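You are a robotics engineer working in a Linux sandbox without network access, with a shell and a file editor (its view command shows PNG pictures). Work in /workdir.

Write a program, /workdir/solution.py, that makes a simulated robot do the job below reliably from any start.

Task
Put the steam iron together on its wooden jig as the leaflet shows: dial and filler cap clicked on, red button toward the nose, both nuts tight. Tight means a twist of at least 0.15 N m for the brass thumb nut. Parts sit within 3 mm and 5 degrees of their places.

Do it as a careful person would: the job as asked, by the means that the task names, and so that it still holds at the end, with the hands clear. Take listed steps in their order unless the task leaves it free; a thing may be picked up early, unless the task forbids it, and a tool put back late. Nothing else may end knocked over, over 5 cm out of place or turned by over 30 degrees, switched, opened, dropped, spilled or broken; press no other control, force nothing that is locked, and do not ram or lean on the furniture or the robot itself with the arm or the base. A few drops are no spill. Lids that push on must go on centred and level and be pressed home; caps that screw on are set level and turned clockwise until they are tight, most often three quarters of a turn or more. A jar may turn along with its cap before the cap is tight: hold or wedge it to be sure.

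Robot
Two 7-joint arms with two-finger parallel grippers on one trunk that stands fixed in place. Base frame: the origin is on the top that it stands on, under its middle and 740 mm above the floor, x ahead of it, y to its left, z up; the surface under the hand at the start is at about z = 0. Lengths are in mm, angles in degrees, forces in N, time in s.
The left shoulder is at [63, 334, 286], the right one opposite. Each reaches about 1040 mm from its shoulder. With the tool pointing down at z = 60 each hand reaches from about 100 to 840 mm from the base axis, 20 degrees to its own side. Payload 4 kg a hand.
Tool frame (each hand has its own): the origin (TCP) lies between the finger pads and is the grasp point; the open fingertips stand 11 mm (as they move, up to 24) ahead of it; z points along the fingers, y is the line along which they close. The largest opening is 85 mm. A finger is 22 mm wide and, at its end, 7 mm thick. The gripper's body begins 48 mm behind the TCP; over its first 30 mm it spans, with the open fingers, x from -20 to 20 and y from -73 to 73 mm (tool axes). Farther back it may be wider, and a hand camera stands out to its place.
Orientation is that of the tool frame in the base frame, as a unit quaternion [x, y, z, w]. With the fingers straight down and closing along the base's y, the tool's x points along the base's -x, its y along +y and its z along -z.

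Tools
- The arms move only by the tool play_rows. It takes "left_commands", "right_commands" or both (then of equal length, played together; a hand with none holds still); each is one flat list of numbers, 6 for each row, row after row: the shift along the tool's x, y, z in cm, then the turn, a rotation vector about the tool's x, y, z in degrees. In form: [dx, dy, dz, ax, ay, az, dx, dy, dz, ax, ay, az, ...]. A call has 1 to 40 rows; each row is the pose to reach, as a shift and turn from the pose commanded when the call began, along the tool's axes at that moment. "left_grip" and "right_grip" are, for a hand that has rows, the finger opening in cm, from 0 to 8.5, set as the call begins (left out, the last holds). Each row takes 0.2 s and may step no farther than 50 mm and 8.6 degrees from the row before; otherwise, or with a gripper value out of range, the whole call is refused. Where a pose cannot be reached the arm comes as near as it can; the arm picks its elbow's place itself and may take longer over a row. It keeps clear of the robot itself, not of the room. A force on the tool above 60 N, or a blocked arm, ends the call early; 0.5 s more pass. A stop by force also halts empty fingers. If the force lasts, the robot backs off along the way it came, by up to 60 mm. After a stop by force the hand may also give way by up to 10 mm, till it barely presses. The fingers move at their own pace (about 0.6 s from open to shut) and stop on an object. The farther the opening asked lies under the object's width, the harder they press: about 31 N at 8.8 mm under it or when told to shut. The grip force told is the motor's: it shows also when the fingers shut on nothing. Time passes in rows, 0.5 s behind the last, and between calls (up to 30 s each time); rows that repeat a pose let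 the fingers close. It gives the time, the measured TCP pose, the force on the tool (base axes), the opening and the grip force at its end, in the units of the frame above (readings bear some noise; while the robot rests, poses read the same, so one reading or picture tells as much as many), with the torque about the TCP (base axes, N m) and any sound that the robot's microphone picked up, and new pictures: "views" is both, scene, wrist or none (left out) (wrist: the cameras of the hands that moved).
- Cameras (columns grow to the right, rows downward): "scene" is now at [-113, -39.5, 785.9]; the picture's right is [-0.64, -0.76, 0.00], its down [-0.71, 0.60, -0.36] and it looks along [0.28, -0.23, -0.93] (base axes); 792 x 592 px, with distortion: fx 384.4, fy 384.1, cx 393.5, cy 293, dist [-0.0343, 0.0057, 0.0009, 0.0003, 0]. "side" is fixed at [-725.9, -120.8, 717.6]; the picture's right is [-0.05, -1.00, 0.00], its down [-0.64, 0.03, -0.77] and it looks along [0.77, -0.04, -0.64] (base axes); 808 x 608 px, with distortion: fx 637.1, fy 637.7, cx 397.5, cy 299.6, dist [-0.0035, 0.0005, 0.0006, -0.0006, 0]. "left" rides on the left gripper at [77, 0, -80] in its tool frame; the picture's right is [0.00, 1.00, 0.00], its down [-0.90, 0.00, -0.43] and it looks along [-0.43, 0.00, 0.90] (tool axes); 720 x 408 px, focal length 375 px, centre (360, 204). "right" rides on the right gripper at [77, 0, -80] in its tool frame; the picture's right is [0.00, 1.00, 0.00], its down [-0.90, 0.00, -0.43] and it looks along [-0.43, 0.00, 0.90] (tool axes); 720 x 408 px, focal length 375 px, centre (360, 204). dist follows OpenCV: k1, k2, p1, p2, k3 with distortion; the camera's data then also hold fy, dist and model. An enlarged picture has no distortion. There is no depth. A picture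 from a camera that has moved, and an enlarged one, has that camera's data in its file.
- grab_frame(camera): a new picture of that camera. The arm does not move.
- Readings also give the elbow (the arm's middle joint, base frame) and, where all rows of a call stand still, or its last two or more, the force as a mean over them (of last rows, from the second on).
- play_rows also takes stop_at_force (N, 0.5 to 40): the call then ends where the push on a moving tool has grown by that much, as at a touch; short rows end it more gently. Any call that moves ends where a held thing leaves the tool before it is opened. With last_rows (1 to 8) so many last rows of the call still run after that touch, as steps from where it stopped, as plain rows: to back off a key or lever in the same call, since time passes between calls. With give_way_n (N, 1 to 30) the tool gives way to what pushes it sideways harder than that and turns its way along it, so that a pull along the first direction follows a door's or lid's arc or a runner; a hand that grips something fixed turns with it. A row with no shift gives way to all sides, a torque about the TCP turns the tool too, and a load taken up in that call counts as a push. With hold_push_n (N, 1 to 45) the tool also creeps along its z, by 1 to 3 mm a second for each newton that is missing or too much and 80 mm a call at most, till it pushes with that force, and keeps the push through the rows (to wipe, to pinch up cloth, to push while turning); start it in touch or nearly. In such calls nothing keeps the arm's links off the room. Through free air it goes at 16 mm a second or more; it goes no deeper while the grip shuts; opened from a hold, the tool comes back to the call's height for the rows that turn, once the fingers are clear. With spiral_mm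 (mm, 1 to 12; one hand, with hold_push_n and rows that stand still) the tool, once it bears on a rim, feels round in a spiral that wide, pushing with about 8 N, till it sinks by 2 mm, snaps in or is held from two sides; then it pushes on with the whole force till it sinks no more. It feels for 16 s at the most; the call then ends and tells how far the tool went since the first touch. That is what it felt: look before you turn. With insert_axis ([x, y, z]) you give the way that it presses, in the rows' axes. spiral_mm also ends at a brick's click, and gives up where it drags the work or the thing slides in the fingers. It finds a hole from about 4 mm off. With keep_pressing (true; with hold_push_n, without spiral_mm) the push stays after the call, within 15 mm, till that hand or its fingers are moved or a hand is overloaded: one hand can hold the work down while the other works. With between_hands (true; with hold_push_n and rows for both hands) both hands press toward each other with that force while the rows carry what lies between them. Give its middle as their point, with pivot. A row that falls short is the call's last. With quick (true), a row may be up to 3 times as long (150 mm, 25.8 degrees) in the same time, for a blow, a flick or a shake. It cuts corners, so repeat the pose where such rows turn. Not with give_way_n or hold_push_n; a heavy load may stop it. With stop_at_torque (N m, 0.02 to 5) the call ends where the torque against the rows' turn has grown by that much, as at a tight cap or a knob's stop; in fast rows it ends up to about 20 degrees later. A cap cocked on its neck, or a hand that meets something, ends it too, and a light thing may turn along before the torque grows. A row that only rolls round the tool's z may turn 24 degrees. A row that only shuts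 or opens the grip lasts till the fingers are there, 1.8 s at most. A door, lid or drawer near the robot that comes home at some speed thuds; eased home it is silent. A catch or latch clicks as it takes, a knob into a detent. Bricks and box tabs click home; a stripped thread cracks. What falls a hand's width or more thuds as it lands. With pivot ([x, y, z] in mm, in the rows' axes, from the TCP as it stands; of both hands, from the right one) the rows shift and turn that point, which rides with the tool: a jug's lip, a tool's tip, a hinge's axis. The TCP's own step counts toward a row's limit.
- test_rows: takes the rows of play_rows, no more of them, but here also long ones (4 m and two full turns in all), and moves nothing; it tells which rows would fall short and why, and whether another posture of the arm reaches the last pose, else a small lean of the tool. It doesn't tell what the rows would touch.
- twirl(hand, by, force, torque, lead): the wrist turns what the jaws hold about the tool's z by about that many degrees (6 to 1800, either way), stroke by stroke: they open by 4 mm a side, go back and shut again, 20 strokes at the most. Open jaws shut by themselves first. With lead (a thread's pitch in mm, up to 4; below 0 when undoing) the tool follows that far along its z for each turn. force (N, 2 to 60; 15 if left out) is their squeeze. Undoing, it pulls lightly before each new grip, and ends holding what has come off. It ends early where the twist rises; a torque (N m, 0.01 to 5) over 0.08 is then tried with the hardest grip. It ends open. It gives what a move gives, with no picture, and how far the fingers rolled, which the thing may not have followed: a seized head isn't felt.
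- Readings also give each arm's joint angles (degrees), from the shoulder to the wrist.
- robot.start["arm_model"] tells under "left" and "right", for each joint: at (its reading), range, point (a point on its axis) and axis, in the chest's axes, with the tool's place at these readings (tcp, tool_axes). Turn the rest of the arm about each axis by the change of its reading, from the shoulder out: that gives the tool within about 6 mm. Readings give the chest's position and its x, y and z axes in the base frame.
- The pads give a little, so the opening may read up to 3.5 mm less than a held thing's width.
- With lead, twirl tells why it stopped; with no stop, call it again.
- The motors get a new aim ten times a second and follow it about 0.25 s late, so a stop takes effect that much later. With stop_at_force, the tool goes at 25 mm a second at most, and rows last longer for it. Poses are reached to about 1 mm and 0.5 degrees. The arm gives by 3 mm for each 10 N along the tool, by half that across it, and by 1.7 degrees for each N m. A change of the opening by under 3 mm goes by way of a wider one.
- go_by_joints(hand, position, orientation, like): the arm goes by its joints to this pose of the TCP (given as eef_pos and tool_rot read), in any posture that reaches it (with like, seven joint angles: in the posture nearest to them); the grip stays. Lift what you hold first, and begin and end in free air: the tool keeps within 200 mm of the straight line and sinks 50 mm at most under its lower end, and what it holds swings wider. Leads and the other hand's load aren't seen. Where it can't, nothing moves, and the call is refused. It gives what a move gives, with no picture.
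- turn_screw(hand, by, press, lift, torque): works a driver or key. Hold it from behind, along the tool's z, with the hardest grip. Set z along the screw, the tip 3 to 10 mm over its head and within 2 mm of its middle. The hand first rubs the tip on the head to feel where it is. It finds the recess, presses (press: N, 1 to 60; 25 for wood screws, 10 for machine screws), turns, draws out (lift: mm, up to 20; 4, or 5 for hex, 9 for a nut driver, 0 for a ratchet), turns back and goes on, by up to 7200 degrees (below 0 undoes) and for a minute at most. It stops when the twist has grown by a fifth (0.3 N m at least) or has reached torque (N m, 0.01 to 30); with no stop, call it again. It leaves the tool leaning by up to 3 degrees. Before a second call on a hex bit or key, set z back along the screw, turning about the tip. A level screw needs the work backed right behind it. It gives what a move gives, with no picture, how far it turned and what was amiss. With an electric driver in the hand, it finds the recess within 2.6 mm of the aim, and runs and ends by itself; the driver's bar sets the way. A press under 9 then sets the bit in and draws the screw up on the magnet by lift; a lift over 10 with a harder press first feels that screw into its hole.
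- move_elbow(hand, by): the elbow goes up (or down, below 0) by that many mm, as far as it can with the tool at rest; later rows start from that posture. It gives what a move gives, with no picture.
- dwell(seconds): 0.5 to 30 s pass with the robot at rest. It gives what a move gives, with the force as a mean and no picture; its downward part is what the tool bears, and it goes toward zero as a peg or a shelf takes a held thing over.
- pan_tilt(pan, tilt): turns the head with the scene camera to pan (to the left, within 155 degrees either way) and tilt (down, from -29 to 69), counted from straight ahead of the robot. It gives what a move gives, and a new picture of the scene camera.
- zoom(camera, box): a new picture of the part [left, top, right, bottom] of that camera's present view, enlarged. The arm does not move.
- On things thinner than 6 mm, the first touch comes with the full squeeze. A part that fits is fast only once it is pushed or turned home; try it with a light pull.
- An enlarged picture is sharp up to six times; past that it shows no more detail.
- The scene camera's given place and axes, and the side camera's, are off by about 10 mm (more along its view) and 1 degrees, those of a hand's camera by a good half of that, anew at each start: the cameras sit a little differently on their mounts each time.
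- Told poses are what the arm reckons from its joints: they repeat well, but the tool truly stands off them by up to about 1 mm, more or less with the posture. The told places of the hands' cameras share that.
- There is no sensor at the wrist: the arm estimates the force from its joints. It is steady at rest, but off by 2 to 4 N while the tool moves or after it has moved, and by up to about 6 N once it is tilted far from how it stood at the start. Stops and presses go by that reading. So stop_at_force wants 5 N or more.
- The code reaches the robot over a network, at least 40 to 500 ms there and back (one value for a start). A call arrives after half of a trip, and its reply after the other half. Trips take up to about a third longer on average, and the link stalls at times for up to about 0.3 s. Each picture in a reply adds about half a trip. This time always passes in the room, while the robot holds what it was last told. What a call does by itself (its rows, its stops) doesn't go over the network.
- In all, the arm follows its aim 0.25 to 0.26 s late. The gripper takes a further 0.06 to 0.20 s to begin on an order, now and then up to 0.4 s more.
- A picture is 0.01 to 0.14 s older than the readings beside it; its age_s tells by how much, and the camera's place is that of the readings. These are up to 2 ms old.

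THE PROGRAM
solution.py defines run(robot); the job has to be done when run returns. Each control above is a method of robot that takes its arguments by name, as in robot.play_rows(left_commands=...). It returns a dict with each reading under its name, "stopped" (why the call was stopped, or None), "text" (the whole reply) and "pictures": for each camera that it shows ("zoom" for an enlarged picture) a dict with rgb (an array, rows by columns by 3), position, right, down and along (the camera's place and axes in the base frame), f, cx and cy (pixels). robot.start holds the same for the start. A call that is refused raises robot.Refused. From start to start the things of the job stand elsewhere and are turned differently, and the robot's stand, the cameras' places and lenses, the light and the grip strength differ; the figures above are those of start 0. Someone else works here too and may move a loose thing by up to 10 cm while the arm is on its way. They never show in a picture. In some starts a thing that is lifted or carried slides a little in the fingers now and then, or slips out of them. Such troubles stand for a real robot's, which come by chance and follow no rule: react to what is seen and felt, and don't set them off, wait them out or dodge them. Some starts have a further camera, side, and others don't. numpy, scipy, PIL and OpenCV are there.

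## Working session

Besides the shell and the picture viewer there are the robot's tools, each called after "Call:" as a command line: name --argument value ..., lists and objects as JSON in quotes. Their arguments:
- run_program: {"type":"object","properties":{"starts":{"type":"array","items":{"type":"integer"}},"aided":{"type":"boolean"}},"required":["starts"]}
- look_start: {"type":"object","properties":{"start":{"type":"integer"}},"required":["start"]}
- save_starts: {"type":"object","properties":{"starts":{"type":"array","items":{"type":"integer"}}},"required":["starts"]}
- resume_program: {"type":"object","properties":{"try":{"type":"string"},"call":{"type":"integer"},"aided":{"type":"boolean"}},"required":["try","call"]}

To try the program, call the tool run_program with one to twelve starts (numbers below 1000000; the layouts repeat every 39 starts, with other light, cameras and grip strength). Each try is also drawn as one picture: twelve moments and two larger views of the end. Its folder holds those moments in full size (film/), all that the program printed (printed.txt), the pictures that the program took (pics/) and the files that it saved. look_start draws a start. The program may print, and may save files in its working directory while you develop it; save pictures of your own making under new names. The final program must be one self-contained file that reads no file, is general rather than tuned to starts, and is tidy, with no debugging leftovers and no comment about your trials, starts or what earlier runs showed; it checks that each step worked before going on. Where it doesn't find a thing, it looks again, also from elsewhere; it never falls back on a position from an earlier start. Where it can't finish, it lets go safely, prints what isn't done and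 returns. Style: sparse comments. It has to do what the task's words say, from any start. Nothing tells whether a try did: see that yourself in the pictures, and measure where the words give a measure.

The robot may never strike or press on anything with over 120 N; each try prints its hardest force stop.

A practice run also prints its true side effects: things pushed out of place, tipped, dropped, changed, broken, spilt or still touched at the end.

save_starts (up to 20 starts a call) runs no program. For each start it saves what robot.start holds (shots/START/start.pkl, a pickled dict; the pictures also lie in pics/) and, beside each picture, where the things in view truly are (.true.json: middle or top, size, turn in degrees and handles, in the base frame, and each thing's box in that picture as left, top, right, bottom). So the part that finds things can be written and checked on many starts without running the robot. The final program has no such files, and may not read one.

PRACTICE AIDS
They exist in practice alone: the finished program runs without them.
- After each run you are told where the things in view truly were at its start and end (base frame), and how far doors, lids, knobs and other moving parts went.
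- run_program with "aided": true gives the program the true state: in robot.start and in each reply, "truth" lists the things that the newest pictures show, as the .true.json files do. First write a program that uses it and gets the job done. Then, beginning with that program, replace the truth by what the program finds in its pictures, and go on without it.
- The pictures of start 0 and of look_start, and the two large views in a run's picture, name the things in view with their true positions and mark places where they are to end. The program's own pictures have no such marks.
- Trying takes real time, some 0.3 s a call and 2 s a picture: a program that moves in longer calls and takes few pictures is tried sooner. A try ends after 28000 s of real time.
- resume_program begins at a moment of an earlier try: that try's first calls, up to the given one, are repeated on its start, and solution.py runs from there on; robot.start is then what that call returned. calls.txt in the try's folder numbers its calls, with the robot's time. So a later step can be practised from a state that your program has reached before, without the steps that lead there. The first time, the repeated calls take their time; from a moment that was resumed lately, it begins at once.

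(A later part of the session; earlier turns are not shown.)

```bash
cd /workdir && cat src/d_arm.py src/e_plan.py src/f_rig.py
```

```text
def spin(axis, angles):
    K = np.cross(np.eye(3), axis)
    s, c = np.sin(angles)[:, None, None], np.cos(angles)[:, None, None]
    return np.eye(3) + s * K + (1 - c) * (K @ K)


class Arm:
    """Kinematics of one arm, for many postures at once."""

    def __init__(self, model, chest):
        self.at, self.limits = np.array(model["at"]), np.array(model["range"])
        self.axes, self.points = unit(np.array(model["axis"])), np.array(model["point"]) + chest
        self.tool = pose(np.array(model["tcp"]) + chest)
        self.tool[:3, :3] = Rotation.from_matrix(np.array(model["tool_axes"]).T).as_matrix()
        (points,), (axes,), (self.upright,) = self.forward(np.zeros(7))
        self.signs = np.sign([axes[i, 1 if i % 2 else 2] for i in range(7)])
        self.shoulder = np.r_[points[0, :2], points[1, 2]]
        self.lengths = np.diff([*points[[1, 3, 5], 2], self.upright[2, 3]])
        foot = self.shoulder * [1, 1, 0]
        self.stand = np.r_[capsule(foot, self.shoulder, 48, 12), [(*self.shoulder, 62)],
                           capsule(foot + [-18, 0, 10], foot + [-18, 0, 70], 46, 3)]

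    def forward(self, Q):
        turned = np.radians(np.atleast_2d(Q) - self.at)
        T = np.tile(np.eye(4), (len(turned), 1, 1))
        points, axes = [], []
        for i in range(7):
            points.append(T[:, :3, :3] @ self.points[i] + T[:, :3, 3])
            axes.append(T[:, :3, :3] @ self.axes[i])
            T[:, :3, :3] = T[:, :3, :3] @ spin(self.axes[i], turned[:, i])
            T[:, :3, 3] = points[-1] - T[:, :3, :3] @ self.points[i]
        return np.stack(points, axis=1), np.stack(axes, axis=1), T @ self.tool

    def tool_at(self, q):
        return self.forward(q)[2][0]

    def links(self, Q):
        """Balls along the upper arm, the forearm and the elbow's axle; and the tool's poses."""
        points, axes, tools = self.forward(Q)
        share = np.linspace(0, 1, 9)[1:, None]
        centres = [points[:, None, i] * (1 - share) + points[:, None, i + 2] * share for i in (1, 3)]
        centres.append(points[:, None, 3] + axes[:, None, 3] * [[22], [-22]])
        return np.dstack([np.hstack(centres), np.tile([52.0] * 16 + [58.0] * 2, (len(tools), 1))]), tools

    def body(self, q, opening=85):
        links, tools = self.links(q)
        return np.r_[self.stand, links[0], placed(tools[0], hand_balls(opening))]

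    def solve(self, tools, swivel):
        """Joint angles for tool poses, the elbow swung by `swivel` from its highest place; and which ones hold."""
        a, b, c = self.lengths
        line = tools[:, :3, 3] - c * tools[:, :3, 2] - self.shoulder
        u, d = unit(line), np.clip(norm(line, axis=1), a - b + 20, a + b - 1)
        up = unit(EZ - u * u[:, 2:])
        swivel = np.radians(swivel)[:, None]
        out = up * np.cos(swivel) + np.cross(u, up) * np.sin(swivel)
        rise = np.arccos((a * a + d * d - b * b) / (2 * a * d))[:, None]
        z, y = u * np.cos(rise) + out * np.sin(rise), np.cross(out, u)
        upper = np.stack([np.cross(y, z), y, z], axis=2)
        bend = np.pi - np.arccos((a * a + b * b - d * d) / (2 * a * b))

        def zyz(M):
            return np.c_[np.arctan2(M[:, 1, 2], M[:, 0, 2]), np.arccos(np.clip(M[:, 2, 2], -1, 1)),
                         np.arctan2(M[:, 2, 1], -M[:, 2, 0])]

        first = zyz(upper)
        back = np.abs(first[:, 2]) > np.pi / 2
        first[back] = first[back] * [1, -1, 1] + [np.pi, 0, np.pi]
        last = zyz((upper @ spin(EY, bend)).transpose(0, 2, 1) @ tools[:, :3, :3] @ self.upright[:3, :3].T)
        return self.reach(wrap(np.degrees(np.c_[first, bend, last]) * self.signs), tools)

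    def reach(self, Q, tools, rounds=5):
        """From postures Q to the tool poses by least joint motion."""
        for k in range(rounds + 1):
            points, axes, now = self.forward(Q)
            turn = Rotation.from_matrix(tools[:, :3, :3] @ now[:, :3, :3].transpose(0, 2, 1)).as_rotvec()
            miss = np.c_[tools[:, :3, 3] - now[:, :3, 3], 300 * turn]
            if k < rounds:
                J = np.concatenate([np.cross(axes, now[:, None, :3, 3] - points), 300 * axes], axis=2)
                step = J @ np.linalg.solve(J.transpose(0, 2, 1) @ J + 100 * np.eye(6), miss[:, :, None])
                Q = Q + np.degrees(step[:, :, 0]).clip(-15, 15)
        return Q, (norm(miss, axis=1) < 1) & (self.slack(Q) > 0)

    def alike(self, q, other):
        """With the upper arm upright, the first and the third joint make up for each other."""
        points, _, tools = self.forward([q, other])
        return norm(points[0] - points[1], axis=1).max() < 80 and apart(*tools)[1] < 14 and np.abs(q - other).max() < 45

    def slack(self, Q):
        """Degrees to the nearest joint limit, less what is kept in reserve."""
        reserve = np.array([[4, 3, 4, 12, 4, 3, 5], [4, 3, 4, 2.5, 4, 3, 5]])
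        return np.minimum(Q - self.limits[:, 0] - reserve[0], self.limits[:, 1] - reserve[1] - Q).min(axis=-1)



class Space:
    """What one arm must keep clear of: things as (kind, pose), walls as (normal, offset), and the rest of the robot."""

    def __init__(self, arm, things, walls, others, floor, doubt, berth):
        self.arm, self.balls, self.floor, self.berth = arm, np.r_[MAST, others], floor, berth
        solids = [(normal[None], np.array([offset])) for normal, offset in [(EZ, 0.0)] + walls]
        for kind, T in things:
            for normals, offsets in HULLS[kind].planes:
                normals = normals @ T[:3, :3].T
                solids.append((normals, offsets + normals @ T[:3, 3] + (doubt if kind == "leaflet" else 0)))
        self.normals, self.offsets = (np.concatenate(column) for column in zip(*solids))
        self.firsts = np.cumsum([0] + [len(offsets) for _, offsets in solids[:-1]])

    def from_solids(self, balls, table=True):
        heights = np.maximum.reduceat(balls[..., :3] @ self.normals.T - self.offsets, self.firsts, axis=-1)
        return (heights[..., 0 if table else 1:].min(axis=-1) - balls[..., 3]).min(axis=-1)

    @staticmethod
    def from_balls(balls, others):
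        gaps = cdist(balls[..., :3].reshape(-1, 3), others[:, :3]) - others[:, 3]
        return (gaps.min(axis=1).reshape(balls.shape[:-1]) - balls[..., 3]).min(axis=-1)

    def hand_room(self, tools, opening, load=None):
        """The gaps of the hand to the things, and to the robot less a reserve; a load counts toward the second."""
        balls = placed(tools, hand_balls(opening))
        gap = np.minimum(self.from_solids(balls), (balls[..., 2] - balls[..., 3]).min(axis=1) - self.floor)
        if load is not None:
            balls = np.concatenate([balls, placed(tools, load)], axis=1)
        return np.minimum(gap, self.from_balls(balls, np.r_[self.balls, self.arm.stand]) - 8)

    def room(self, Q, opening, load=None, carried=False):
        """For each posture the smallest gap. A load that is not yet carried may touch things."""
        links, tools = self.arm.links(Q)
        gap = np.minimum(self.from_solids(links), self.from_balls(links, self.balls)) - self.berth
        gap = np.minimum(gap, self.hand_room(tools, opening, load))
        tips = placed(tools, hand_balls(opening)[::3] if load is None else np.r_[hand_balls(opening)[::3], load[::3]])
        upper = norm(tips[:, :, None, :3] - links[:, None, :6, :3], axis=3) - tips[..., 3:] - 60
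        gap = np.minimum(gap, upper.min(axis=(1, 2)))
        return np.minimum(gap, self.from_solids(placed(tools, load))) if carried and load is not None else gap

    def postures(self, tools, shifts, opening, load=None):
        """For each tool pose the best posture that also allows a straight shift: costs, postures before and after."""
        cost, before, after = np.full(len(tools), np.inf), np.zeros((len(tools), 7)), np.zeros((len(tools), 7))
        shifts = np.broadcast_to(shifts, (len(tools), 3))
        wrists = norm(tools[:, :3, 3] - self.arm.lengths[2] * tools[:, :3, 2] - self.arm.shoulder, axis=1)
        open_ones = np.flatnonzero((wrists > 230) & (wrists < self.arm.lengths[:2].sum()))
        if len(open_ones):
            open_ones = open_ones[self.hand_room(tools[open_ones], opening, load) > 0.3]
        for swivels in ([0], [15, -15, 30, -30], [45, -45, 60, -60]):
            if not len(open_ones):
                break
            i, swivel = np.repeat(open_ones, len(swivels)), np.tile(swivels, len(open_ones)).astype(float)
            Q, ok = self.arm.solve(tools[i], swivel)
            first, slack, gap = Q, np.full(len(i), np.inf), np.zeros(len(i))
            for share in np.linspace(0, 1, 7 if shifts.any() else 1):
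                i, swivel, first, Q, slack, gap = (column[ok] for column in (i, swivel, first, Q, slack, gap))
                if not len(i):
                    ok = ok[:0]
                    break
                Q, ok = self.arm.reach(Q, shifted(tools[i], share * shifts[i]), 3)
                last = share == 1 or not shifts.any()
                gap = self.room(Q, opening, load, carried=last)
                ok, slack = ok & (gap > (8 if last else 0)), np.minimum(slack, self.arm.slack(Q))
            for k in np.flatnonzero(ok):
                price = abs(swivel[k]) / 15 + 2 * np.exp(-slack[k] / 5) + 2 * np.exp(-gap[k] / 20)
                if price < cost[i[k]]:
                    cost[i[k]], before[i[k]], after[i[k]] = price, first[k], Q[k]
            open_ones = open_ones[cost[open_ones] > 1 + max(swivels) / 15]
        return cost, before, after

    def waypoints(self, start, goal, count, folded):
        """Postures between two others: lifted and drawn in, or else folded every way to get past the mast."""
        share = np.r_[[0, 1] * 5, RANDOM.random(count)][:, None]
        Q = start + share * (goal - start)
        Q[10:, :3] += RANDOM.normal(0, [20, 5, 20], (count, 3))
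        if folded:
            Q[100:, 1:6] = RANDOM.uniform([-25, -20, 60, -20, 5], [20, 20, 142, 20, 110], (count - 90, 5))
        tools = self.arm.forward(Q[:130])[2]
        outward = unit((tools[:, :3, 3] - self.arm.shoulder) * [1, 1, 0])
        tools[:, :3, 3] += RANDOM.uniform(0, 300, (len(tools), 1)) * EZ
        tools[4:, :3, 3] += RANDOM.uniform(-250, 100, (len(tools) - 4, 1)) * outward[4:]
        return np.r_[self.arm.reach(Q[:130], tools)[0], Q[130:]]

    def route(self, start, goal, opening, load=None):
        """Postures to pass through, joined by straight moves of the joints, or None."""
        for count, wanted in ((0, 25), (40, 25), (120, 12), (800, 12), (2500, 10)):
            nodes = np.array([start, goal])
            if count:
                Q = self.waypoints(start, goal, count, count > 120)
                nodes = np.r_[nodes, Q[(self.arm.slack(Q) > 0) & (self.room(Q, opening, load, True) > wanted)][:600]]
            needed = np.minimum(self.room(nodes, opening, load, True) - 3, wanted)
            lengths = norm((nodes[:, None] - nodes) * [2, 2, 1, 1.5, 0.7, 1, 0.3], axis=2) + 25
            if count > 120:
                lengths *= lengths < np.sort(lengths)[:, min(30, len(nodes) - 1), None]
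                lengths = np.maximum(lengths, lengths.T)
            checked = np.zeros(lengths.shape, bool)
            for _ in range(400):
                total, before = dijkstra(lengths, indices=0, return_predecessors=True)
                if np.isinf(total[1]):
                    break
                path = [1]
                while path[0]:
                    path.insert(0, before[path[0]])
                for a, b in zip(path, path[1:]):
                    if not checked[a, b]:
                        steps = np.linspace(nodes[a], nodes[b], int(lengths[a, b] / 3))
                        floor = np.linspace(needed[a], needed[b], len(steps))
                        checked[a, b] = (self.room(steps, opening, load, True) > floor).all()
                    if not checked[a, b]:
                        lengths[a, b] = lengths[b, a] = 0
                        break
                else:
                    return nodes[path[1:]]
        return None


# ---------------------------------------------------------------- grips

# The width held, the opening to come with, and how far to draw back from the table and to rise over the seat.
Grip = namedtuple("Grip", "width opening retreat rise")
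GRIPS = {"plate": Grip(40, 66, 165, 150), "shield": Grip(34.5, 54, 130, 160), "tank": Grip(58.5, 80, 130, 150),
         "handle": Grip(30, 56, 130, 125), "dial": Grip(39, 60, 130, 115), "cap": Grip(24, 46, 130, 115),
         "nut": Grip(23.5, 46, 130, 70)}
# Where the fingertips go in a part's frame: x, y, z, yaw, and what that costs.
SPOTS = {"plate": [(-12, 0, 9, 0, 0), (-43, 0, 9, 180, 0.3)],
         "shield": [(x, y, 8, yaw, 0) for y in (37.7, -37.7) for x, yaw in ((-25, 0), (-32, 180))],
         "tank": [(-35, 0, 8, 180, 0), (-20, 0, 8, 0, 0.5)],
         "handle": [(-8, 0, 44, 0, 0), (-3, 0, 44, 180, 0)],
         **{kind: [(0, 0, 3.5, yaw, 0) for yaw in range(-180, 180, 20)] for kind in ROUND}}
PITCHES = (0, 6, -6, 12, -12, 24, -24, 30, 36, 42, 48)
# How far a rough hold may differ from those: along the part, in yaw, and in roll.
ROUGH = {"plate": ((0,), (0, -25, 25), (0, -10, 10)), "shield": ((0, -45, 45), (0, -25, 25), (0, -10, 10)),
         "tank": ((0, -40, 40), (0, -20, 20), (0, -10, 10)), "handle": ((0, -15), (0, -25, 25), (0, -22, 22, -42, 42)),
         **{kind: ((0,), (0, 5, 10, 15), (0, -4, 4, -8, 8)) for kind in ROUND}}
HEEL = [(-115.3, y, 8, yaw, 1) for y in (-5, 5) for yaw in (90, -90)]


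def load_balls(kind, T):
    return np.c_[apply(T, HULLS[kind].points[::2]), np.zeros(len(HULLS[kind].points[::2]))]


def grips(kind, spots, alongs=(0,), skews=(0,), rolls=(0,)):
    """Tool poses in the part's frame, with what each costs."""
    width, found = GRIPS[kind].width, []
    for (x, y, z, yaw, cost), along, skew, roll, pitch in product(spots, alongs, skews, rolls, PITCHES):
        slant, lean = np.sin(np.radians([abs(roll), pitch]))
        z = max(z, (9 if kind == "plate" else 2.5) + (width / 2 + 7) * slant)
        T = downward((x + along, y, z + 8 * abs(lean)), yaw + skew, pitch, roll)
        if kind in ROUND:
            T = shifted(T, 8 * lean * flat(0, 0, 0, yaw + skew)[:3, 0])
        found.append((cost + abs(pitch) / 8 + abs(along) / 30 + abs(skew) / 12 + abs(roll) / 5, T))
    return np.array([cost for cost, _ in found]), np.array([T for _, T in found]) @ pose((0, 0, -fingertip(width)))


def turning_grips(kind, T):
    """Holds all round a level line through a part at T, about which it can be turned upright; and holds from top to
    bottom, which only serve to get it out of a corner."""
    axis = np.cross(EZ, T[:3, 2]) @ T[:3, :3]
    yaws = range(0, 180, 30) if lean_of(T) > 160 else [np.degrees(np.arctan2(axis[1], axis[0])) + 90]
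    pivots, waist = [(0, 8, yaw) for yaw in yaws], 8
    if kind == "handle":
        pivots, waist = [(64, 9, 90), (-63, 9, 90)], 54
    angles = range(-180, 180, 6)
    holds = [downward((x, 0, z), yaw + flip, pitch) for (x, z, yaw), flip, pitch in product(pivots, (0, 180), angles)]
    holds += [downward((0, 0, waist), yaw, 0, roll) for yaw, roll in product(angles, (90, -90))]
    return np.concatenate([holds @ pose((0, 0, depth - fingertip(GRIPS[kind].width))) for depth in (2, 6)])


def as_laid(held):
    """How a part with this pose in the tool stands when the hand has tipped it as near to upright as it can."""
    pitch = np.degrees(np.arctan2(held[0, 2], -held[2, 2]))
    return downward((0, 0, 0), 0, np.clip(pitch, -40, 56)) @ held


def way_out(tools):
    """The direction in which a hand leaves the table: between straight up and back along its fingers."""
    return unit(EZ - tools[..., :3, 2])


# ---------------------------------------------------------------- moving and looking

class Rig:
    """The robot's controls and latest readings. `lens` corrects a camera's mount, `frame` an arm's reckoning."""

    def __init__(self, robot):
        self.robot, self.state = robot, dict(robot.start)
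        chest = np.array(self.state["chest position"])
        self.arms = {hand: Arm(self.state["arm_model"][hand], chest) for hand in HANDS}
        self.lens = {camera: np.eye(4) for camera in (*HANDS, "scene")}
        self.frame = {camera: np.eye(4) for camera in self.lens}
        self.eye, self.blue, self.calibrated, self.sounds, self.bumps = {}, {}, set(), [], 0

    def call(self, name, **arguments):
        try:
            reply = getattr(self.robot, name)(**arguments)
        except self.robot.Refused as refusal:
            raise Trouble(f"{name} was refused: {refusal}") from None
        self.state.update(reply)
        self.sounds += re.findall(r"[a-z]+", " ".join(re.findall(r"^heard:(.*)", reply["text"], re.MULTILINE)))
        trace(self, name, arguments, reply)  #dbg
        return reply

    def read(self, hand, name):
        return np.array(self.state[f"{hand}_{name}"], float)

    def tool(self, hand):
        T = pose(self.read(hand, "eef_pos"))
        T[:3, :3] = Rotation.from_quat(self.read(hand, "tool_rot")).as_matrix()
        return self.frame[hand] @ T

    def joints(self, hand):
        return self.read(hand, "joint angles")

    def opening(self, hand):
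        return float(self.read(hand, "gripper_width"))

    def body(self, hand):
        return self.arms[hand].body(self.joints(hand), self.opening(hand))

    def rows(self, hand, rows, grip=None, **options):
        options[hand + "_commands"] = np.ravel(rows).astype(float).tolist()
        if grip is not None:
            options[hand + "_grip"] = float(np.clip(grip, 0, 85)) / 10
        return self.call("play_rows", **options)

    def grip(self, hand, opening):
        self.rows(hand, np.zeros((3, 6)), opening)

    def rest(self):
        self.call("dwell", seconds=0.5)

    def move(self, hand, goal, pace=25.0, **options):
        """Goes straight to a pose by `pace` mm a row. Returns why it stopped short, if it did."""
        while True:
            step = inv(self.tool(hand)) @ goal
            whole = np.r_[step[:3, 3] / 10, turn_of(step)]
            count = int(max(10 * norm(whole[:3]) / pace, norm(whole[3:]) / 5)) + 1
            shares = np.arange(1, count + 1)[:38] / count
            stopped = self.rows(hand, np.r_[shares, shares[-1]][:, None] * whole, **options)["stopped"]
            if stopped or count <= 38:
                return stopped
            if norm((inv(self.tool(hand)) @ goal)[:3, 3]) > norm(step[:3, 3]) - 10 * pace:
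                return "the arm falls short"

    def wriggle(self, hand, goal, radius):
        """Creeps to a pose in level circles that swell and fade, so that a hole finds its stud."""
        tool, shares = self.tool(hand), np.linspace(0, 1, 39)[1:, None]
        step, phase = inv(tool) @ goal, np.radians(57) * np.arange(38)[:, None]
        swell = radius * np.minimum(4 * shares, 1) * np.minimum(5 - 5 * shares, 1) * (0.85 + 0.15 * np.cos(phase * 0.4))
        circling = swell * (np.cos(phase) * tool[0, :3] + np.sin(phase) * tool[1, :3])
        swaying = 0.7 * np.maximum(swell - 1.2, 0) * np.sin(phase * 0.63) * tool[2, :3]
        rows = np.c_[(shares * step[:3, 3] + circling) / 10, shares * turn_of(step) + swaying]
        return self.rows(hand, np.r_[rows, rows[-1:]])["stopped"]

    def go(self, hand, goal, within=3.0, **options):
        """Moves through free air and corrects what the joints' friction leaves over."""
        for _ in range(4):
            stopped = self.move(hand, goal, **options)
            if stopped:
                raise Trouble(f"the {hand} arm was stopped: {stopped}")
            miss = inv(self.tool(hand)) @ goal
            if norm(miss[:3, 3]) + 0.5 * norm(turn_of(miss)) < within:
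                return
        if norm(miss[:3, 3]) > 4:
            raise Trouble(f"the {hand} arm falls short")

    def advance(self, hand, goal, pace, force=7):
        """Feels its way toward a pose for as long as it gets on. Returns how far off it ends."""
        left = apart(self.tool(hand), goal)[0]
        while True:
            stopped = self.move(hand, goal, pace, stop_at_force=force)
            before, left = left, apart(self.tool(hand), goal)[0]
            if not stopped or left < 4.5 or before - left < 2:
                return left

    def follow(self, hand, postures):
        """Goes by the joints, in hops so short that the robot has no choice of way."""
        arm = self.arms[hand]
        for goal in postures:
            start = self.joints(hand)
            for hops in range(int(np.abs(goal - start)[:6].max() / 50) + 1, 9):
                Q = np.linspace(start, goal, 2 * hops + 1)
                tools = arm.forward(Q)[2]
                bulge = tools[1::2, :3, 3] - (tools[:-1:2, :3, 3] + tools[2::2, :3, 3]) / 2
                if norm(bulge, axis=1).max() < 70 and bulge[:, 2].min() > -25:
                    break
            for before, q in zip(Q[::2], Q[2::2]):
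                stopped = self.hop(hand, q)
                if stopped:
                    self.bumps += 1
                    self.hop(hand, before)
                    raise Trouble(f"the {hand} arm was stopped: {stopped}")

    def hop(self, hand, q):
        """Where the robot finds no way by the joints, the same way is taken in short straight moves."""
        arm = self.arms[hand]
        T = arm.tool_at(q)
        try:
            return self.call("go_by_joints", hand=hand, position=T[:3, 3].tolist(), like=q.tolist(),
                             orientation=Rotation.from_matrix(T[:3, :3]).as_quat().tolist())["stopped"]
        except Trouble:
            log("hop refused", hand, self.joints(hand), q, self.joints(other_than(hand)))  #dbg
            for T in arm.forward(np.linspace(self.joints(hand), q, 5)[1:])[2]:
                self.go(hand, self.frame[hand] @ T, 6)
            return None

    def sight(self, camera, picture, whole=True):
        sight = Sight(picture, None if whole and camera == "scene" else self.blue.get(camera))
        sight.camera, sight.told = camera, self.frame[camera] @ sight.T
        sight.T = sight.told @ self.lens[camera]
        balls = np.concatenate([MAST[:-6]] + [self.arms[h].stand if h == camera else self.body(h) for h in HANDS])
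        sight.mask_balls(balls + [0, 0, 0, 8 if camera == "scene" else 0])
        if camera != "scene":
            sight.mask_shape(fingers(self.opening(camera)), inv(MOUNT @ self.lens[camera]))
            self.eye[camera] = inv(self.tool(camera)) @ sight.T
        if whole:
            self.blue[camera] = sight.balance()
        return sight

    def look(self, camera):
        return self.sight(camera, self.call("grab_frame", camera=camera)["pictures"][camera])

    def magnify(self, sight, points):
        """An enlarged picture of the part of a fresh sight that holds the points."""
        uv = sight.project(points).clip(0, sight.size)
        half = sight.size * np.clip(((np.ptp(uv, axis=0) + 16) / sight.size).max(), 1 / 6, 1) / 2
        middle = np.clip((uv.min(axis=0) + uv.max(axis=0)) / 2, half, sight.size - half)
        box = np.r_[middle - half, middle + half].astype(int).tolist()
        return self.sight(sight.camera, self.call("zoom", camera=sight.camera, box=box)["pictures"]["zoom"], False)
```

```bash
cd /workdir && cat src/g_bench.py
```

```text
# ---------------------------------------------------------------- what stands where

@dataclass(eq=False)
class Thing:
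    kind: str
    T: np.ndarray
    trust: float = 1.0

    @property
    def askew(self):
        return lean_of(self.T) > 1 or self.T[2, 3] > 2

    def covers(self, other):
        outer = cv2.convexHull(apply(self.T, HULLS[self.kind].points)[:, :2].astype(np.float32))
        inner = apply(other.T, HULLS[other.kind].points[::3] * [0.6, 0.6, 1])[:, :2]
        return np.mean([cv2.pointPolygonTest(outer, point.tolist(), False) > 0 for point in inner]) > 0.25


class Bench:
    """The table, the things on it, and the ways between them."""

    def __init__(self, rig):
        self.rig = rig
        self.loose, self.jig, self.mounted = [], None, {}
        self.tones, self.lost, self.astray, self.setbacks = {}, {}, set(), Counter()
        self.table, self.area, self.walls = np.zeros((0, 2)), None, []
        self.first_bodies = np.concatenate([MAST] + [rig.body(hand) for hand in HANDS])
        self.floor, self.doubt = 280.0, 60.0

    def measure_table(self, sight):
        """Any edge of the table may have a wall behind it, unless the robot already stood out over it."""
        self.table = np.r_[self.table, sight.table_points()]
        if len(self.table) < 500:
            raise Trouble("the table is not in view")
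        self.area = cv2.boxPoints(cv2.minAreaRect(self.table.astype(np.float32))).astype(float)
        self.walls = []
        for corner, inward in zip(self.area, unit(np.roll(self.area, -1, axis=0) - self.area)):
            normal, edge = np.r_[inward, 0], inward @ corner
            reached = (self.first_bodies[:, :3] @ normal - self.first_bodies[:, 3]).min()
            if reached > edge - 50:
                self.walls.append((normal, min(edge + self.doubt / 2 + 10, reached - 22)))

    def inside(self, points):
        """How far points lie within the table's edges."""
        inward = unit(np.roll(self.area, -1, axis=0) - self.area)
        return (points @ inward.T - (inward * self.area).sum(axis=1)).min(axis=-1)

    def hands(self):
        return [hand for hand in HANDS if hand in self.rig.calibrated]

    def reluctance(self, hand):
        """After repeated setbacks with one hand, the other is worth a detour."""
        return 8 * max(self.setbacks[hand] - 1, 0)

    def stack(self):
        on_jig = [Thing(kind_of(name), self.jig @ T) for name, T in self.mounted.items()]
        return ([] if self.jig is None else [Thing("jig", self.jig)]) + on_jig

    def missing(self):
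        """How many of each kind should lie about but are not known of."""
        kinds = ["leaflet"] + ["jig"] * (self.jig is None) + [kind_of(n) for n in SEATS if n not in self.mounted]
        return Counter(kinds) - Counter(thing.kind for thing in self.loose)

    def note(self, sight, kinds=None):
        """Takes over what a sight shows of the loose things."""
        askew = [thing for thing in self.loose if thing.askew]
        for thing in self.stack()[1:] + askew:
            sight.mask_shape(HULLS[thing.kind], inv(sight.T) @ thing.T)
        wanted = self.missing() + Counter(thing.kind for thing in self.loose if not thing.askew)
        near, hits = sight.camera != "scene", []
        for kind in {"cap" if kind == "nut" else kind for kind in kinds or wanted}:
            for score, T in sight.find(kind, self.area):
                T, share = sight.settle(kind, T, (8, 5, 3, 2) if near else (12, 8, 6))
                hits.append(Thing(kind, T, score * (0.5 + 0.5 * share) * (1 if near else 0.8)))
        kept = [Thing(old.kind, old.T, min(old.trust, 0.9 * old.trust + 0.05)) for old in self.loose
                if not old.askew and not sight.belies(old.kind, old.T)]
        self.loose = askew
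        for thing in sorted(hits + kept, key=lambda thing: -thing.trust - (thing.kind == "shield") * 0.15):
            if any(thing.covers(other) or other.covers(thing) for other in self.loose + self.stack()[:1]):
                continue
            if thing.kind == "cap" and thing in hits and not ("cap" in wanted and self.is_cap(sight, thing)):
                thing.kind = "nut"
            if wanted[thing.kind] > 0:
                wanted[thing.kind] -= 1
                self.loose.append(thing)
        report(self, sight)  #dbg

    def is_cap(self, sight, thing):
        if sight.f / norm(thing.T[:3, 3] - sight.T[:3, 3]) < 0.8:
            sight = self.rig.magnify(sight, apply(thing.T, HULLS["cap"].points))
        T, _ = sight.settle("cap", thing.T, (5, 3, 2))
        return not sight.has_hole(T)

    def space(self, hand, without=None, now=False, extra=()):
        """The other arm counts as it stands now, or else as folded out of the way."""
        other = self.rig.arms[other_than(hand)]
        column = np.r_[other.stand, capsule(other.shoulder, other.shoulder + 350 * EZ, 50, 8)]
        things = [(t.kind, t.T) for t in self.loose + self.stack() if t is not without] + list(extra)
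        return Space(self.rig.arms[hand], things, self.walls, self.rig.body(other_than(hand)) if now else column,
                     self.floor, self.doubt, 8 + 8 * min(self.rig.bumps, 3))

    def park(self, hand, avoid=None):
        """Folds an arm high over its own stand, turned away from the balls to avoid or raised over them."""
        q, space = self.rig.joints(hand), self.space(hand, now=True)
        Q = np.array([q] + [(turn, lean, 0, slope - lean, 0, 100, q[6])
                            for turn, lean, slope in product(range(-135, 136, 15), (-25, -10, 10), (80, 50, 30))])
        links, tools = space.arm.links(Q)
        bodies = np.concatenate([links, placed(tools, hand_balls(85))], axis=1)
        gap = np.zeros(len(Q)) if avoid is None else np.minimum(space.from_balls(bodies[:, 4:], avoid), 110)
        cost = np.abs(Q - q)[:, :6].max(axis=1) / 4 + np.abs(Q[:, 1] + 10) / 2 - gap - 2 * np.minimum(gap, 45)
        cost[1:] += np.where(space.room(Q[1:], 85) > 10, 5, np.inf) + np.maximum(tools[1:, 2, 3] - 550, 0) / 5
        cost[0] += 0 if tools[0, 2, 3] > 410 and q[1] < 16 else 1000
        for k in np.argsort(cost)[:8]:
            way = space.route(q, Q[k], self.rig.opening(hand)) if k else []
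            if way is not None:
                return self.rig.follow(hand, way)

    def make_way(self, hand, postures):
        """Gets the other arm out of the way of postures of this one."""
        self.park(other_than(hand), np.concatenate([self.rig.arms[hand].body(q) for q in postures]))
        if self.space(hand, now=True).room(postures[-1], self.rig.opening(hand))[0] < 0:
            raise Trouble(f"there is no room for the {hand} arm")

    def leads_to(self, hand, posture):
        return self.space(hand).route(self.rig.joints(hand), posture, self.rig.opening(hand)) is not None

    def travel(self, hand, posture, load=None):
        start, opening = self.rig.joints(hand), self.rig.opening(hand)
        way = self.space(hand).route(start, posture, opening, load)
        if way is not None:
            self.make_way(hand, np.concatenate([np.linspace(a, b, 6) for a, b in zip([start, *way], way)]))
            way = self.space(hand, now=True).route(start, posture, opening, load)
        if way is None:
            raise Trouble(f"there is no way for the {hand} arm")
        self.rig.follow(hand, way)

    def viewpoints(self, hand, target, distances, pitches=(0, 25, 45), aside=(0,)):
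        """Postures from which a hand's camera has a free view of a point: costs, postures, the cameras' poses."""
        tools = []
        for yaw, pitch, distance, side in product(range(-180, 180, 30), pitches, distances, aside):
            T = downward((0, 0, 0), yaw, pitch)
            tools.append(flat(*target - apply(T @ MOUNT, (side, 0, distance))) @ T)
        tools, space = np.array(tools), self.space(hand)
        cost, Q, _ = space.postures(tools, np.zeros(3), self.rig.opening(hand))
        sightlines = np.linspace(target + 10 * EZ, (tools @ MOUNT)[:, :3, 3], 12, axis=1)
        free = space.from_balls(np.dstack([sightlines, np.zeros((len(tools), 12))]), np.r_[space.balls, space.arm.stand])
        ok = np.isfinite(cost) & (free > 0)
        return cost[ok] + np.abs(Q[ok] - self.rig.joints(hand)).max(axis=1) / 60, Q[ok], tools[ok] @ MOUNT

    def look_from(self, hand, posture):
        self.travel(hand, posture)
        self.rig.rest()
        return self.rig.look(hand)

    def tour(self, hand, target, distances, pitches, aside=(0,)):
        """Sights of a point from sides as unlike each other as the arm allows."""
        cost, Q, cameras = self.viewpoints(hand, target, distances, pitches, aside)
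        novelty, aims = np.full(len(cost), 1.6), (inv(cameras) @ pose(target))[:, 0, 3]
        for attempt in range(min(8, len(cost))):
            k = (cost / 8 + np.abs(Q - self.rig.joints(hand)).max(axis=1) / 200 - novelty
                 + (aims * (-1) ** attempt > 1)).argmin()
            novelty = np.minimum(novelty, norm(cameras[:, :3, :3] - cameras[k, :3, :3], axis=(1, 2)))
            cost[k] = np.inf
            with suppress(Trouble):
                yield self.look_from(hand, Q[k])

    def glance(self, x, y):
        pan, tilt = np.degrees([np.arctan2(y, x + 100), np.arctan2(790, np.hypot(x + 100, y))])
        reply = self.rig.call("pan_tilt", pan=float(np.clip(pan, -150, 150)), tilt=float(min(tilt + 5, 68)))
        return self.rig.sight("scene", reply["pictures"]["scene"])

    def scan(self):
        """Looks the table over with the head, one half after the other."""
        sides = np.diff(self.area[:3], axis=0)
        for share in (-0.22, 0.22):
            yield self.glance(*self.area.mean(axis=0) + share * max(sides, key=norm))

    def survey(self):
        """Parks the arms, sets the cameras right by the jig, and finds the things."""
        rig = self.rig
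        self.measure_table(rig.sight("scene", rig.state["pictures"]["scene"]))
        for sight in self.scan():
            self.measure_table(sight)
        for hand, arm in rig.arms.items():
            tool = arm.forward(rig.joints(hand))[2]
            rig.follow(hand, arm.reach(rig.joints(hand)[None], raised(tool, max(360 - tool[0, 2, 3], 10)))[0])
        for hand in HANDS:
            self.park(hand, capsule((0, 0, 600), (*self.area.mean(axis=0), 0), 150, 8))
        for sight in chain(self.scan(), (self.glance(x, y) for x, y in product((500, 0), (0, 500, -500)))):
            self.measure_table(sight)
            self.note(sight, ("jig", "leaflet"))
            if len(self.loose) == 2:
                break
        else:
            raise Trouble("the jig or the leaflet was not found")
        self.floor = 150.0
        if not [hand for hand in HANDS if self.calibrate_hand(hand)]:
            raise Trouble("no hand's camera got a good view of the jig")
        for hand in HANDS:
            self.park(hand, capsule((0, 0, 600), self.jig[:3, 3], 150, 8))
        if self.calibrate_head():
            self.table, self.doubt = np.zeros((0, 2)), 6.0
            self.loose = [Thing(thing.kind, thing.T, 0.1) for thing in self.loose]
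        for sight in self.scan():
            self.table = np.r_[self.table, sight.table_points()]
            self.note(sight)
        self.measure_table(self.glance(*self.area.mean(axis=0)))
        self.peer(list(self.missing()), 4)
        self.floor = 0.0

    def lose(self, kind, place):
        self.lost[kind] = place
        self.astray.add(kind)

    def forget(self, kind):
        self.loose = [thing for thing in self.loose if thing.kind != kind]
        self.astray.add(kind)

    def knows(self, kind):
        """A part that was just lost is sought even if its twin is at hand: it may lie in the way."""
        return not self.missing()[kind] if kind in self.astray else any(thing.kind == kind for thing in self.loose)

    def search(self, kind):
        """If a part is missing, looks for it: with the head, then with the hands."""
        if self.knows(kind):
            return
        self.floor, self.table = 150.0, np.zeros((0, 2))
        try:
            for hand in HANDS:
                self.park(hand, capsule((0, 0, 600), self.jig[:3, 3], 150, 8))
            for sight in self.scan():
                self.table = np.r_[self.table, sight.table_points()]
                self.note(sight)
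            self.loose = [t for t in self.loose if t.kind not in self.astray or t.trust > 0.3]
            for shift in sorted(product((0, 280, -280), repeat=2), key=norm) if kind in self.lost else ():
                if not self.knows(kind) and self.inside(self.lost[kind] + shift) > -100:
                    self.locate(kind, self.lost[kind] + shift)
            if not self.knows(kind):
                self.peer([kind], 10)
        finally:
            self.floor = 0.0
        self.astray.discard(kind)
        if not self.knows(kind):
            raise Trouble(f"no {kind} was found")

    def locate(self, kind, place):
        """Looks from several sides for a part that may lie near a place any way up, or on top of something."""
        target, ways = np.r_[place, 25], ((300, 370), (0, -12))
        hand = max(self.hands(), key=lambda hand: len(self.viewpoints(hand, target, *ways)[0]))
        sights = list(islice(self.tour(hand, target, *ways), 4))
        dump(self, "locate", kind, place, sights)  #dbg
        if len(sights) > 1 and len(self.tones.get(kind, ())) > 10:
            self.make_out(kind, place, sights)

    def make_out(self, kind, place, sights):
        """An overturned cap may have passed for a nut, so nuts have to bear a closer look."""
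        reaches = (4, 3, 2, 1.5, 1) if kind in ROUND else (10, 7, 5, 3, 2, 1.5)
        others = [thing for thing in self.stack() + self.loose
                  if (kind, thing.kind) != ("cap", "nut") or fit_freely(sights, "nut", thing.T, reaches, 2)[1] > 0.75]
        volume = Volume(kind, sights, self.tones[kind], place)
        for thing in others:
            volume.rule_out(thing.kind, thing.T)
        for sight in sights:
            sight.covers = [(SHAPES[thing.kind], inv(sight.T) @ thing.T) for thing in others if thing.kind != kind]
        for _ in range(4):
            fits = [fit_freely(sights, kind, T, reaches, 10) for T in volume.guesses()]
            T, share, count = max(fits, key=lambda result: (result[1] - 0.5) * result[2])
            log("  located", kind, T[:3, 3], round(yaw_of(T)), round(lean_of(T)), round(share, 2), count); truth(kind, T); [snap(f"loc{j}", s, [(SHAPES[kind], inv(s.T) @ T)], 1) for j, s in enumerate(sights)]  #dbg
            if share > (0.72 if kind in ROUND else 0.62) and count > 60:
                level = lean_of(T) < (9 if kind in ROUND else 2.5) and T[2, 3] < 4
                found = Thing(kind, levelled(T) if level else T)
                self.loose = [t for t in self.loose if t in others or not found.covers(t)] + [found]
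                return
            volume.rule_out(kind, T)

    def peer(self, kinds, looks):
        """Looks with the hands' cameras for missing things, first where the head saw no bare table."""
        low, high = self.area.min(axis=0), self.area.max(axis=0)
        cells = np.mgrid[low[0]:high[0]:25, low[1]:high[1]:25, 8:9].reshape(3, -1).T
        cells = cells[self.inside(cells[:, :2]) > 20]
        space, spots = self.space(HANDS[0]), np.c_[cells, np.zeros(len(cells))][:, None]
        vacant = (space.from_solids(spots, False) > 12) & (space.from_balls(spots, np.r_[space.balls, space.arm.stand]) > 0)
        for leaflet in (thing for thing in self.loose if thing.kind == "leaflet"):
            vacant &= apply(inv(leaflet.T), cells)[:, 1] < -40
        hidden = KDTree(self.table).query(cells[:, :2])[0] > 12
        chance = np.where(vacant & hidden, 1, 0.02) * np.exp(-(norm(cells - self.jig[:3, 3], axis=1) / 600) ** 2)
        near, wanted = cdist(cells, cells) < 110, self.missing()
        for _ in range(looks):
            if all(self.missing()[kind] < min(wanted[kind], 2) for kind in kinds):
                return
            k = (near @ chance * (chance > chance.max() / 5)).argmax()
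            views = [(*view, hand) for hand in self.hands() for view in zip(*self.viewpoints(hand, cells[k], (330, 420)))]
            chance[near[k]] *= 0.3
            log("peer", cells[k], len(views))  #dbg
            with suppress(Trouble):
                for _, posture, _, hand in sorted(views, key=lambda view: view[0])[:1]:
                    sight = self.look_from(hand, posture)
                    self.note(sight)
                    chance[sight.in_sight(apply(inv(sight.T), cells))] *= 0.1

    def spot_jig(self, sight):
        hits = [(score, *sight.settle("jig", T, (10, 6, 4, 3))) for score, T in sight.find("jig", self.area)]
        return max(hits, key=lambda hit: hit[0] * hit[2])[1] if hits else None

    def calibrate_hand(self, hand):
        """Finds how a hand's camera truly sits, and the jig's place, from several views of the empty jig."""
        jig = next(thing.T for thing in self.stack() + self.loose if thing.kind == "jig")
        sights, places = [], []
        for sight in self.tour(hand, apply(jig, (-10, 0, JIG_TOP)), (280, 350), (0, 25), (-80, 80)):
            place = self.spot_jig(sight)
            if place is not None:
                sights.append(sight)
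                places.append(place)
            if len(sights) == 5:
                break
        if len(sights) < 3:
            return False
        jig = min(places, key=lambda T: sum(norm(T - other) + 100 * norm((T - other)[:3, :3]) for other in places))
        x, share, _, error = fit(
            [(s, SHAPES["jig"], lambda x, s=s: inv(s.told @ nudge(x)) @ jig @ flat(x[6], x[7], 0, x[8])) for s in sights],
            np.zeros(9), [8, 8, 8, 1.5, 1.5, 1.5, 30, 30, 5], (25, 18, 12, 8, 5, 3, 2, 1.5))
        log("calibrated", hand, len(sights), x[:6], (jig @ flat(x[6], x[7], 0, x[8]))[:2, 3], round(yaw_of(jig) + x[8], 2), round(share, 2), error)  #dbg
        if share < 0.7:
            return False
        self.rig.lens[hand] = nudge(x)
        self.agree(hand, jig @ flat(x[6], x[7], 0, x[8]))
        self.rig.calibrated.add(hand)
        self.loose = [thing for thing in self.loose if thing.kind != "jig"]
        return True

    def agree(self, hand, jig):
        """The jig keeps the place where it was first measured; a hand that sees it elsewhere is set right."""
        self.jig = jig if self.jig is None else self.jig
        self.rig.frame[hand] = self.jig @ inv(jig) @ self.rig.frame[hand]

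    def calibrate_head(self):
        sight = self.rig.magnify(self.glance(*self.jig[:2, 3]), apply(self.jig, rect(-240, 220, 150, 0)))
        place = self.spot_jig(sight)
        if place is None:
            return False
        first = inv(sight.T) @ self.jig @ inv(place) @ sight.T
        terms = [(sight, SHAPES["jig"], lambda x: inv(sight.T @ first @ nudge(x)) @ self.jig)]
        tries = [fit(terms, np.zeros(6), [20, 20, 20, 1, 1, 1], (28, 20, 14, 10, 7, 5, 3, 2, 2)[k:]) for k in range(4)]
        x, share, _, _ = max(tries, key=lambda result: result[1])
        log("head", (first @ nudge(x))[:3, 3], turn_of(first @ nudge(x)), round(share, 2))  #dbg
        if share > 0.7:
            self.rig.lens["scene"] = first @ nudge(x)
        return share > 0.7

    def seat(self, name):
        """Where a part belongs, going by the part that it sits on."""
        under = {"plate": None, "dial": "tank", "cap": "tank"}.get(name, "plate")
        return self.jig @ (flat(0, 0, JIG_TOP) if under is None else self.mounted[under] @ inv(SEATS[under])) @ SEATS[name]

    def sits(self, name, T):
        off, (height, lean) = inv(self.seat(name)) @ T, SEATED[kind_of(name)]
        in_line = norm(off[:2, 3]) < 5 and (kind_of(name) in ROUND or abs(yaw_of(off)) < 4)
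        return in_line and -5 < off[2, 3] < height and lean_of(off) < lean

    def set_down(self, name, T):
        """Books a part as seated at T, as far as its seat leaves it play."""
        seat = self.seat(name)
        off = inv(seat) @ T
        if kind_of(name) in ROUND:
            off = flat(*off[:3, 3])
        else:
            play = np.array([2, 2, 1.6, 0.8, 0.8, 2])
            off = nudge(np.r_[off[:3, 3], turn_of(off)].clip(-play, play))
        self.mounted[name] = inv(self.jig) @ seat @ off

    def inspect(self, sights, newest=None):
        """Fits the jig and all that is on it to sights. Returns the share of the newest part's edges that were met."""
        jig, poses = self.jig, dict(self.mounted)
        threaded = [name for name in THREADED if name in poses and name != newest]
        names = [name for name in poses if not (threaded and name == "plate")]
        spread = [2, 2, 1, 0.12, 0.12, 0.5]
        for name in names:
            spread += [2, 2, 3, 2, 2, 2] if name == newest else [0.3, 0.3, 0.1, 0.02, 0.02, 0.2]
        terms = []
        for sight in sights:
            back = inv(sight.T) @ jig
            sight.covers = [(SHAPES[kind_of(name)], back @ poses[name]) for name in names]
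            terms.append((sight, SHAPES["jig"], lambda x, back=back: back @ nudge(x)))
            terms += [(sight, SHAPES[kind_of(name)],
                       lambda x, back=back, k=k: back @ nudge(x) @ poses[names[k]] @ nudge(x[6 * k + 6:]))
                      for k, name in enumerate(names)]
        tries = []
        for dx, dy in ((0, 0), (3, 0), (-3, 0), (0, 3), (0, -3)):
            tries.append(fit(terms, np.r_[dx, dy, np.zeros(len(spread) - 2)], spread, (4, 2.5, 1.5, 1, 0.8)))
            if tries[-1][1] > 0.8:
                break
        x, share, count, _ = max(tries, key=lambda result: result[1])
        log("  inspect", round(share, 2), count, x[:6], *[f"{n[:2]}{x[6 * k + 6:6 * k + 12][[0, 1, 2, 3, 4, 5] if n == newest else [0, 1, 5]]}" for k, n in enumerate(names)])  #dbg
        [snap(f"insp{j}", s, [(sh, f(x)) for ss, sh, f in terms if ss is s], 2) for j, s in enumerate(sights)]  #dbg
        if share > 0.5 and count > 120:
            self.agree(sights[0].camera, flat(*(jig @ nudge(x))[:3, 3], yaw_of(jig) + x[5]))
            self.mounted.update({name: poses[name] @ nudge(x[6 * k + 6:]) for k, name in enumerate(names)})
            if threaded:
                self.find_studs(sights, jig @ nudge(x), threaded[-1])
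        if newest:
            sight, shape, place = terms[1 + names.index(newest)]
            return fit([(sight, shape, lambda _: place(x))], [0], [1], [1])[1]

    def find_studs(self, sights, jig, name):
        """Once the plate is covered, its studs are sought within the play of the holes that they stand in."""
        rims = self.mounted[name] @ flat(-SEATS[name][0, 3], 0, THREADED[name])
        middle = flat(*rims[:2, 3], self.mounted["plate"][2, 3], yaw_of(rims))

        def plate(x):
            slope = (x[2] - x[1]) / (STUDS[1] - STUDS[0])
            return middle @ flat(x[0], x[1] - slope * STUDS[0], 0, np.degrees(slope))

        terms = [(s, SHAPES["studs"], lambda x, s=s: inv(s.T) @ jig @ plate(x)) for s in sights]
        tries = [fit(terms, (dx, dy, dy), [0.4] * 3, (0.6, 0.4)) for dx, dy in product((0, -0.6, 0.6), repeat=2)]
        x, share, count, error = max(tries, key=lambda result: result[1] - 0.05 * norm(result[0]))
        self.mounted["plate"] = plate(x.clip(-1.2, 1.2) * (error < 0.25) * (share > 0.65))
        log("  studs", round(share, 2), count, x, error)  #dbg
        [snap(f"stud{j}", s, [(sh, f(x))], 2) for j, (s, sh, f) in enumerate(terms)]  #dbg
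```

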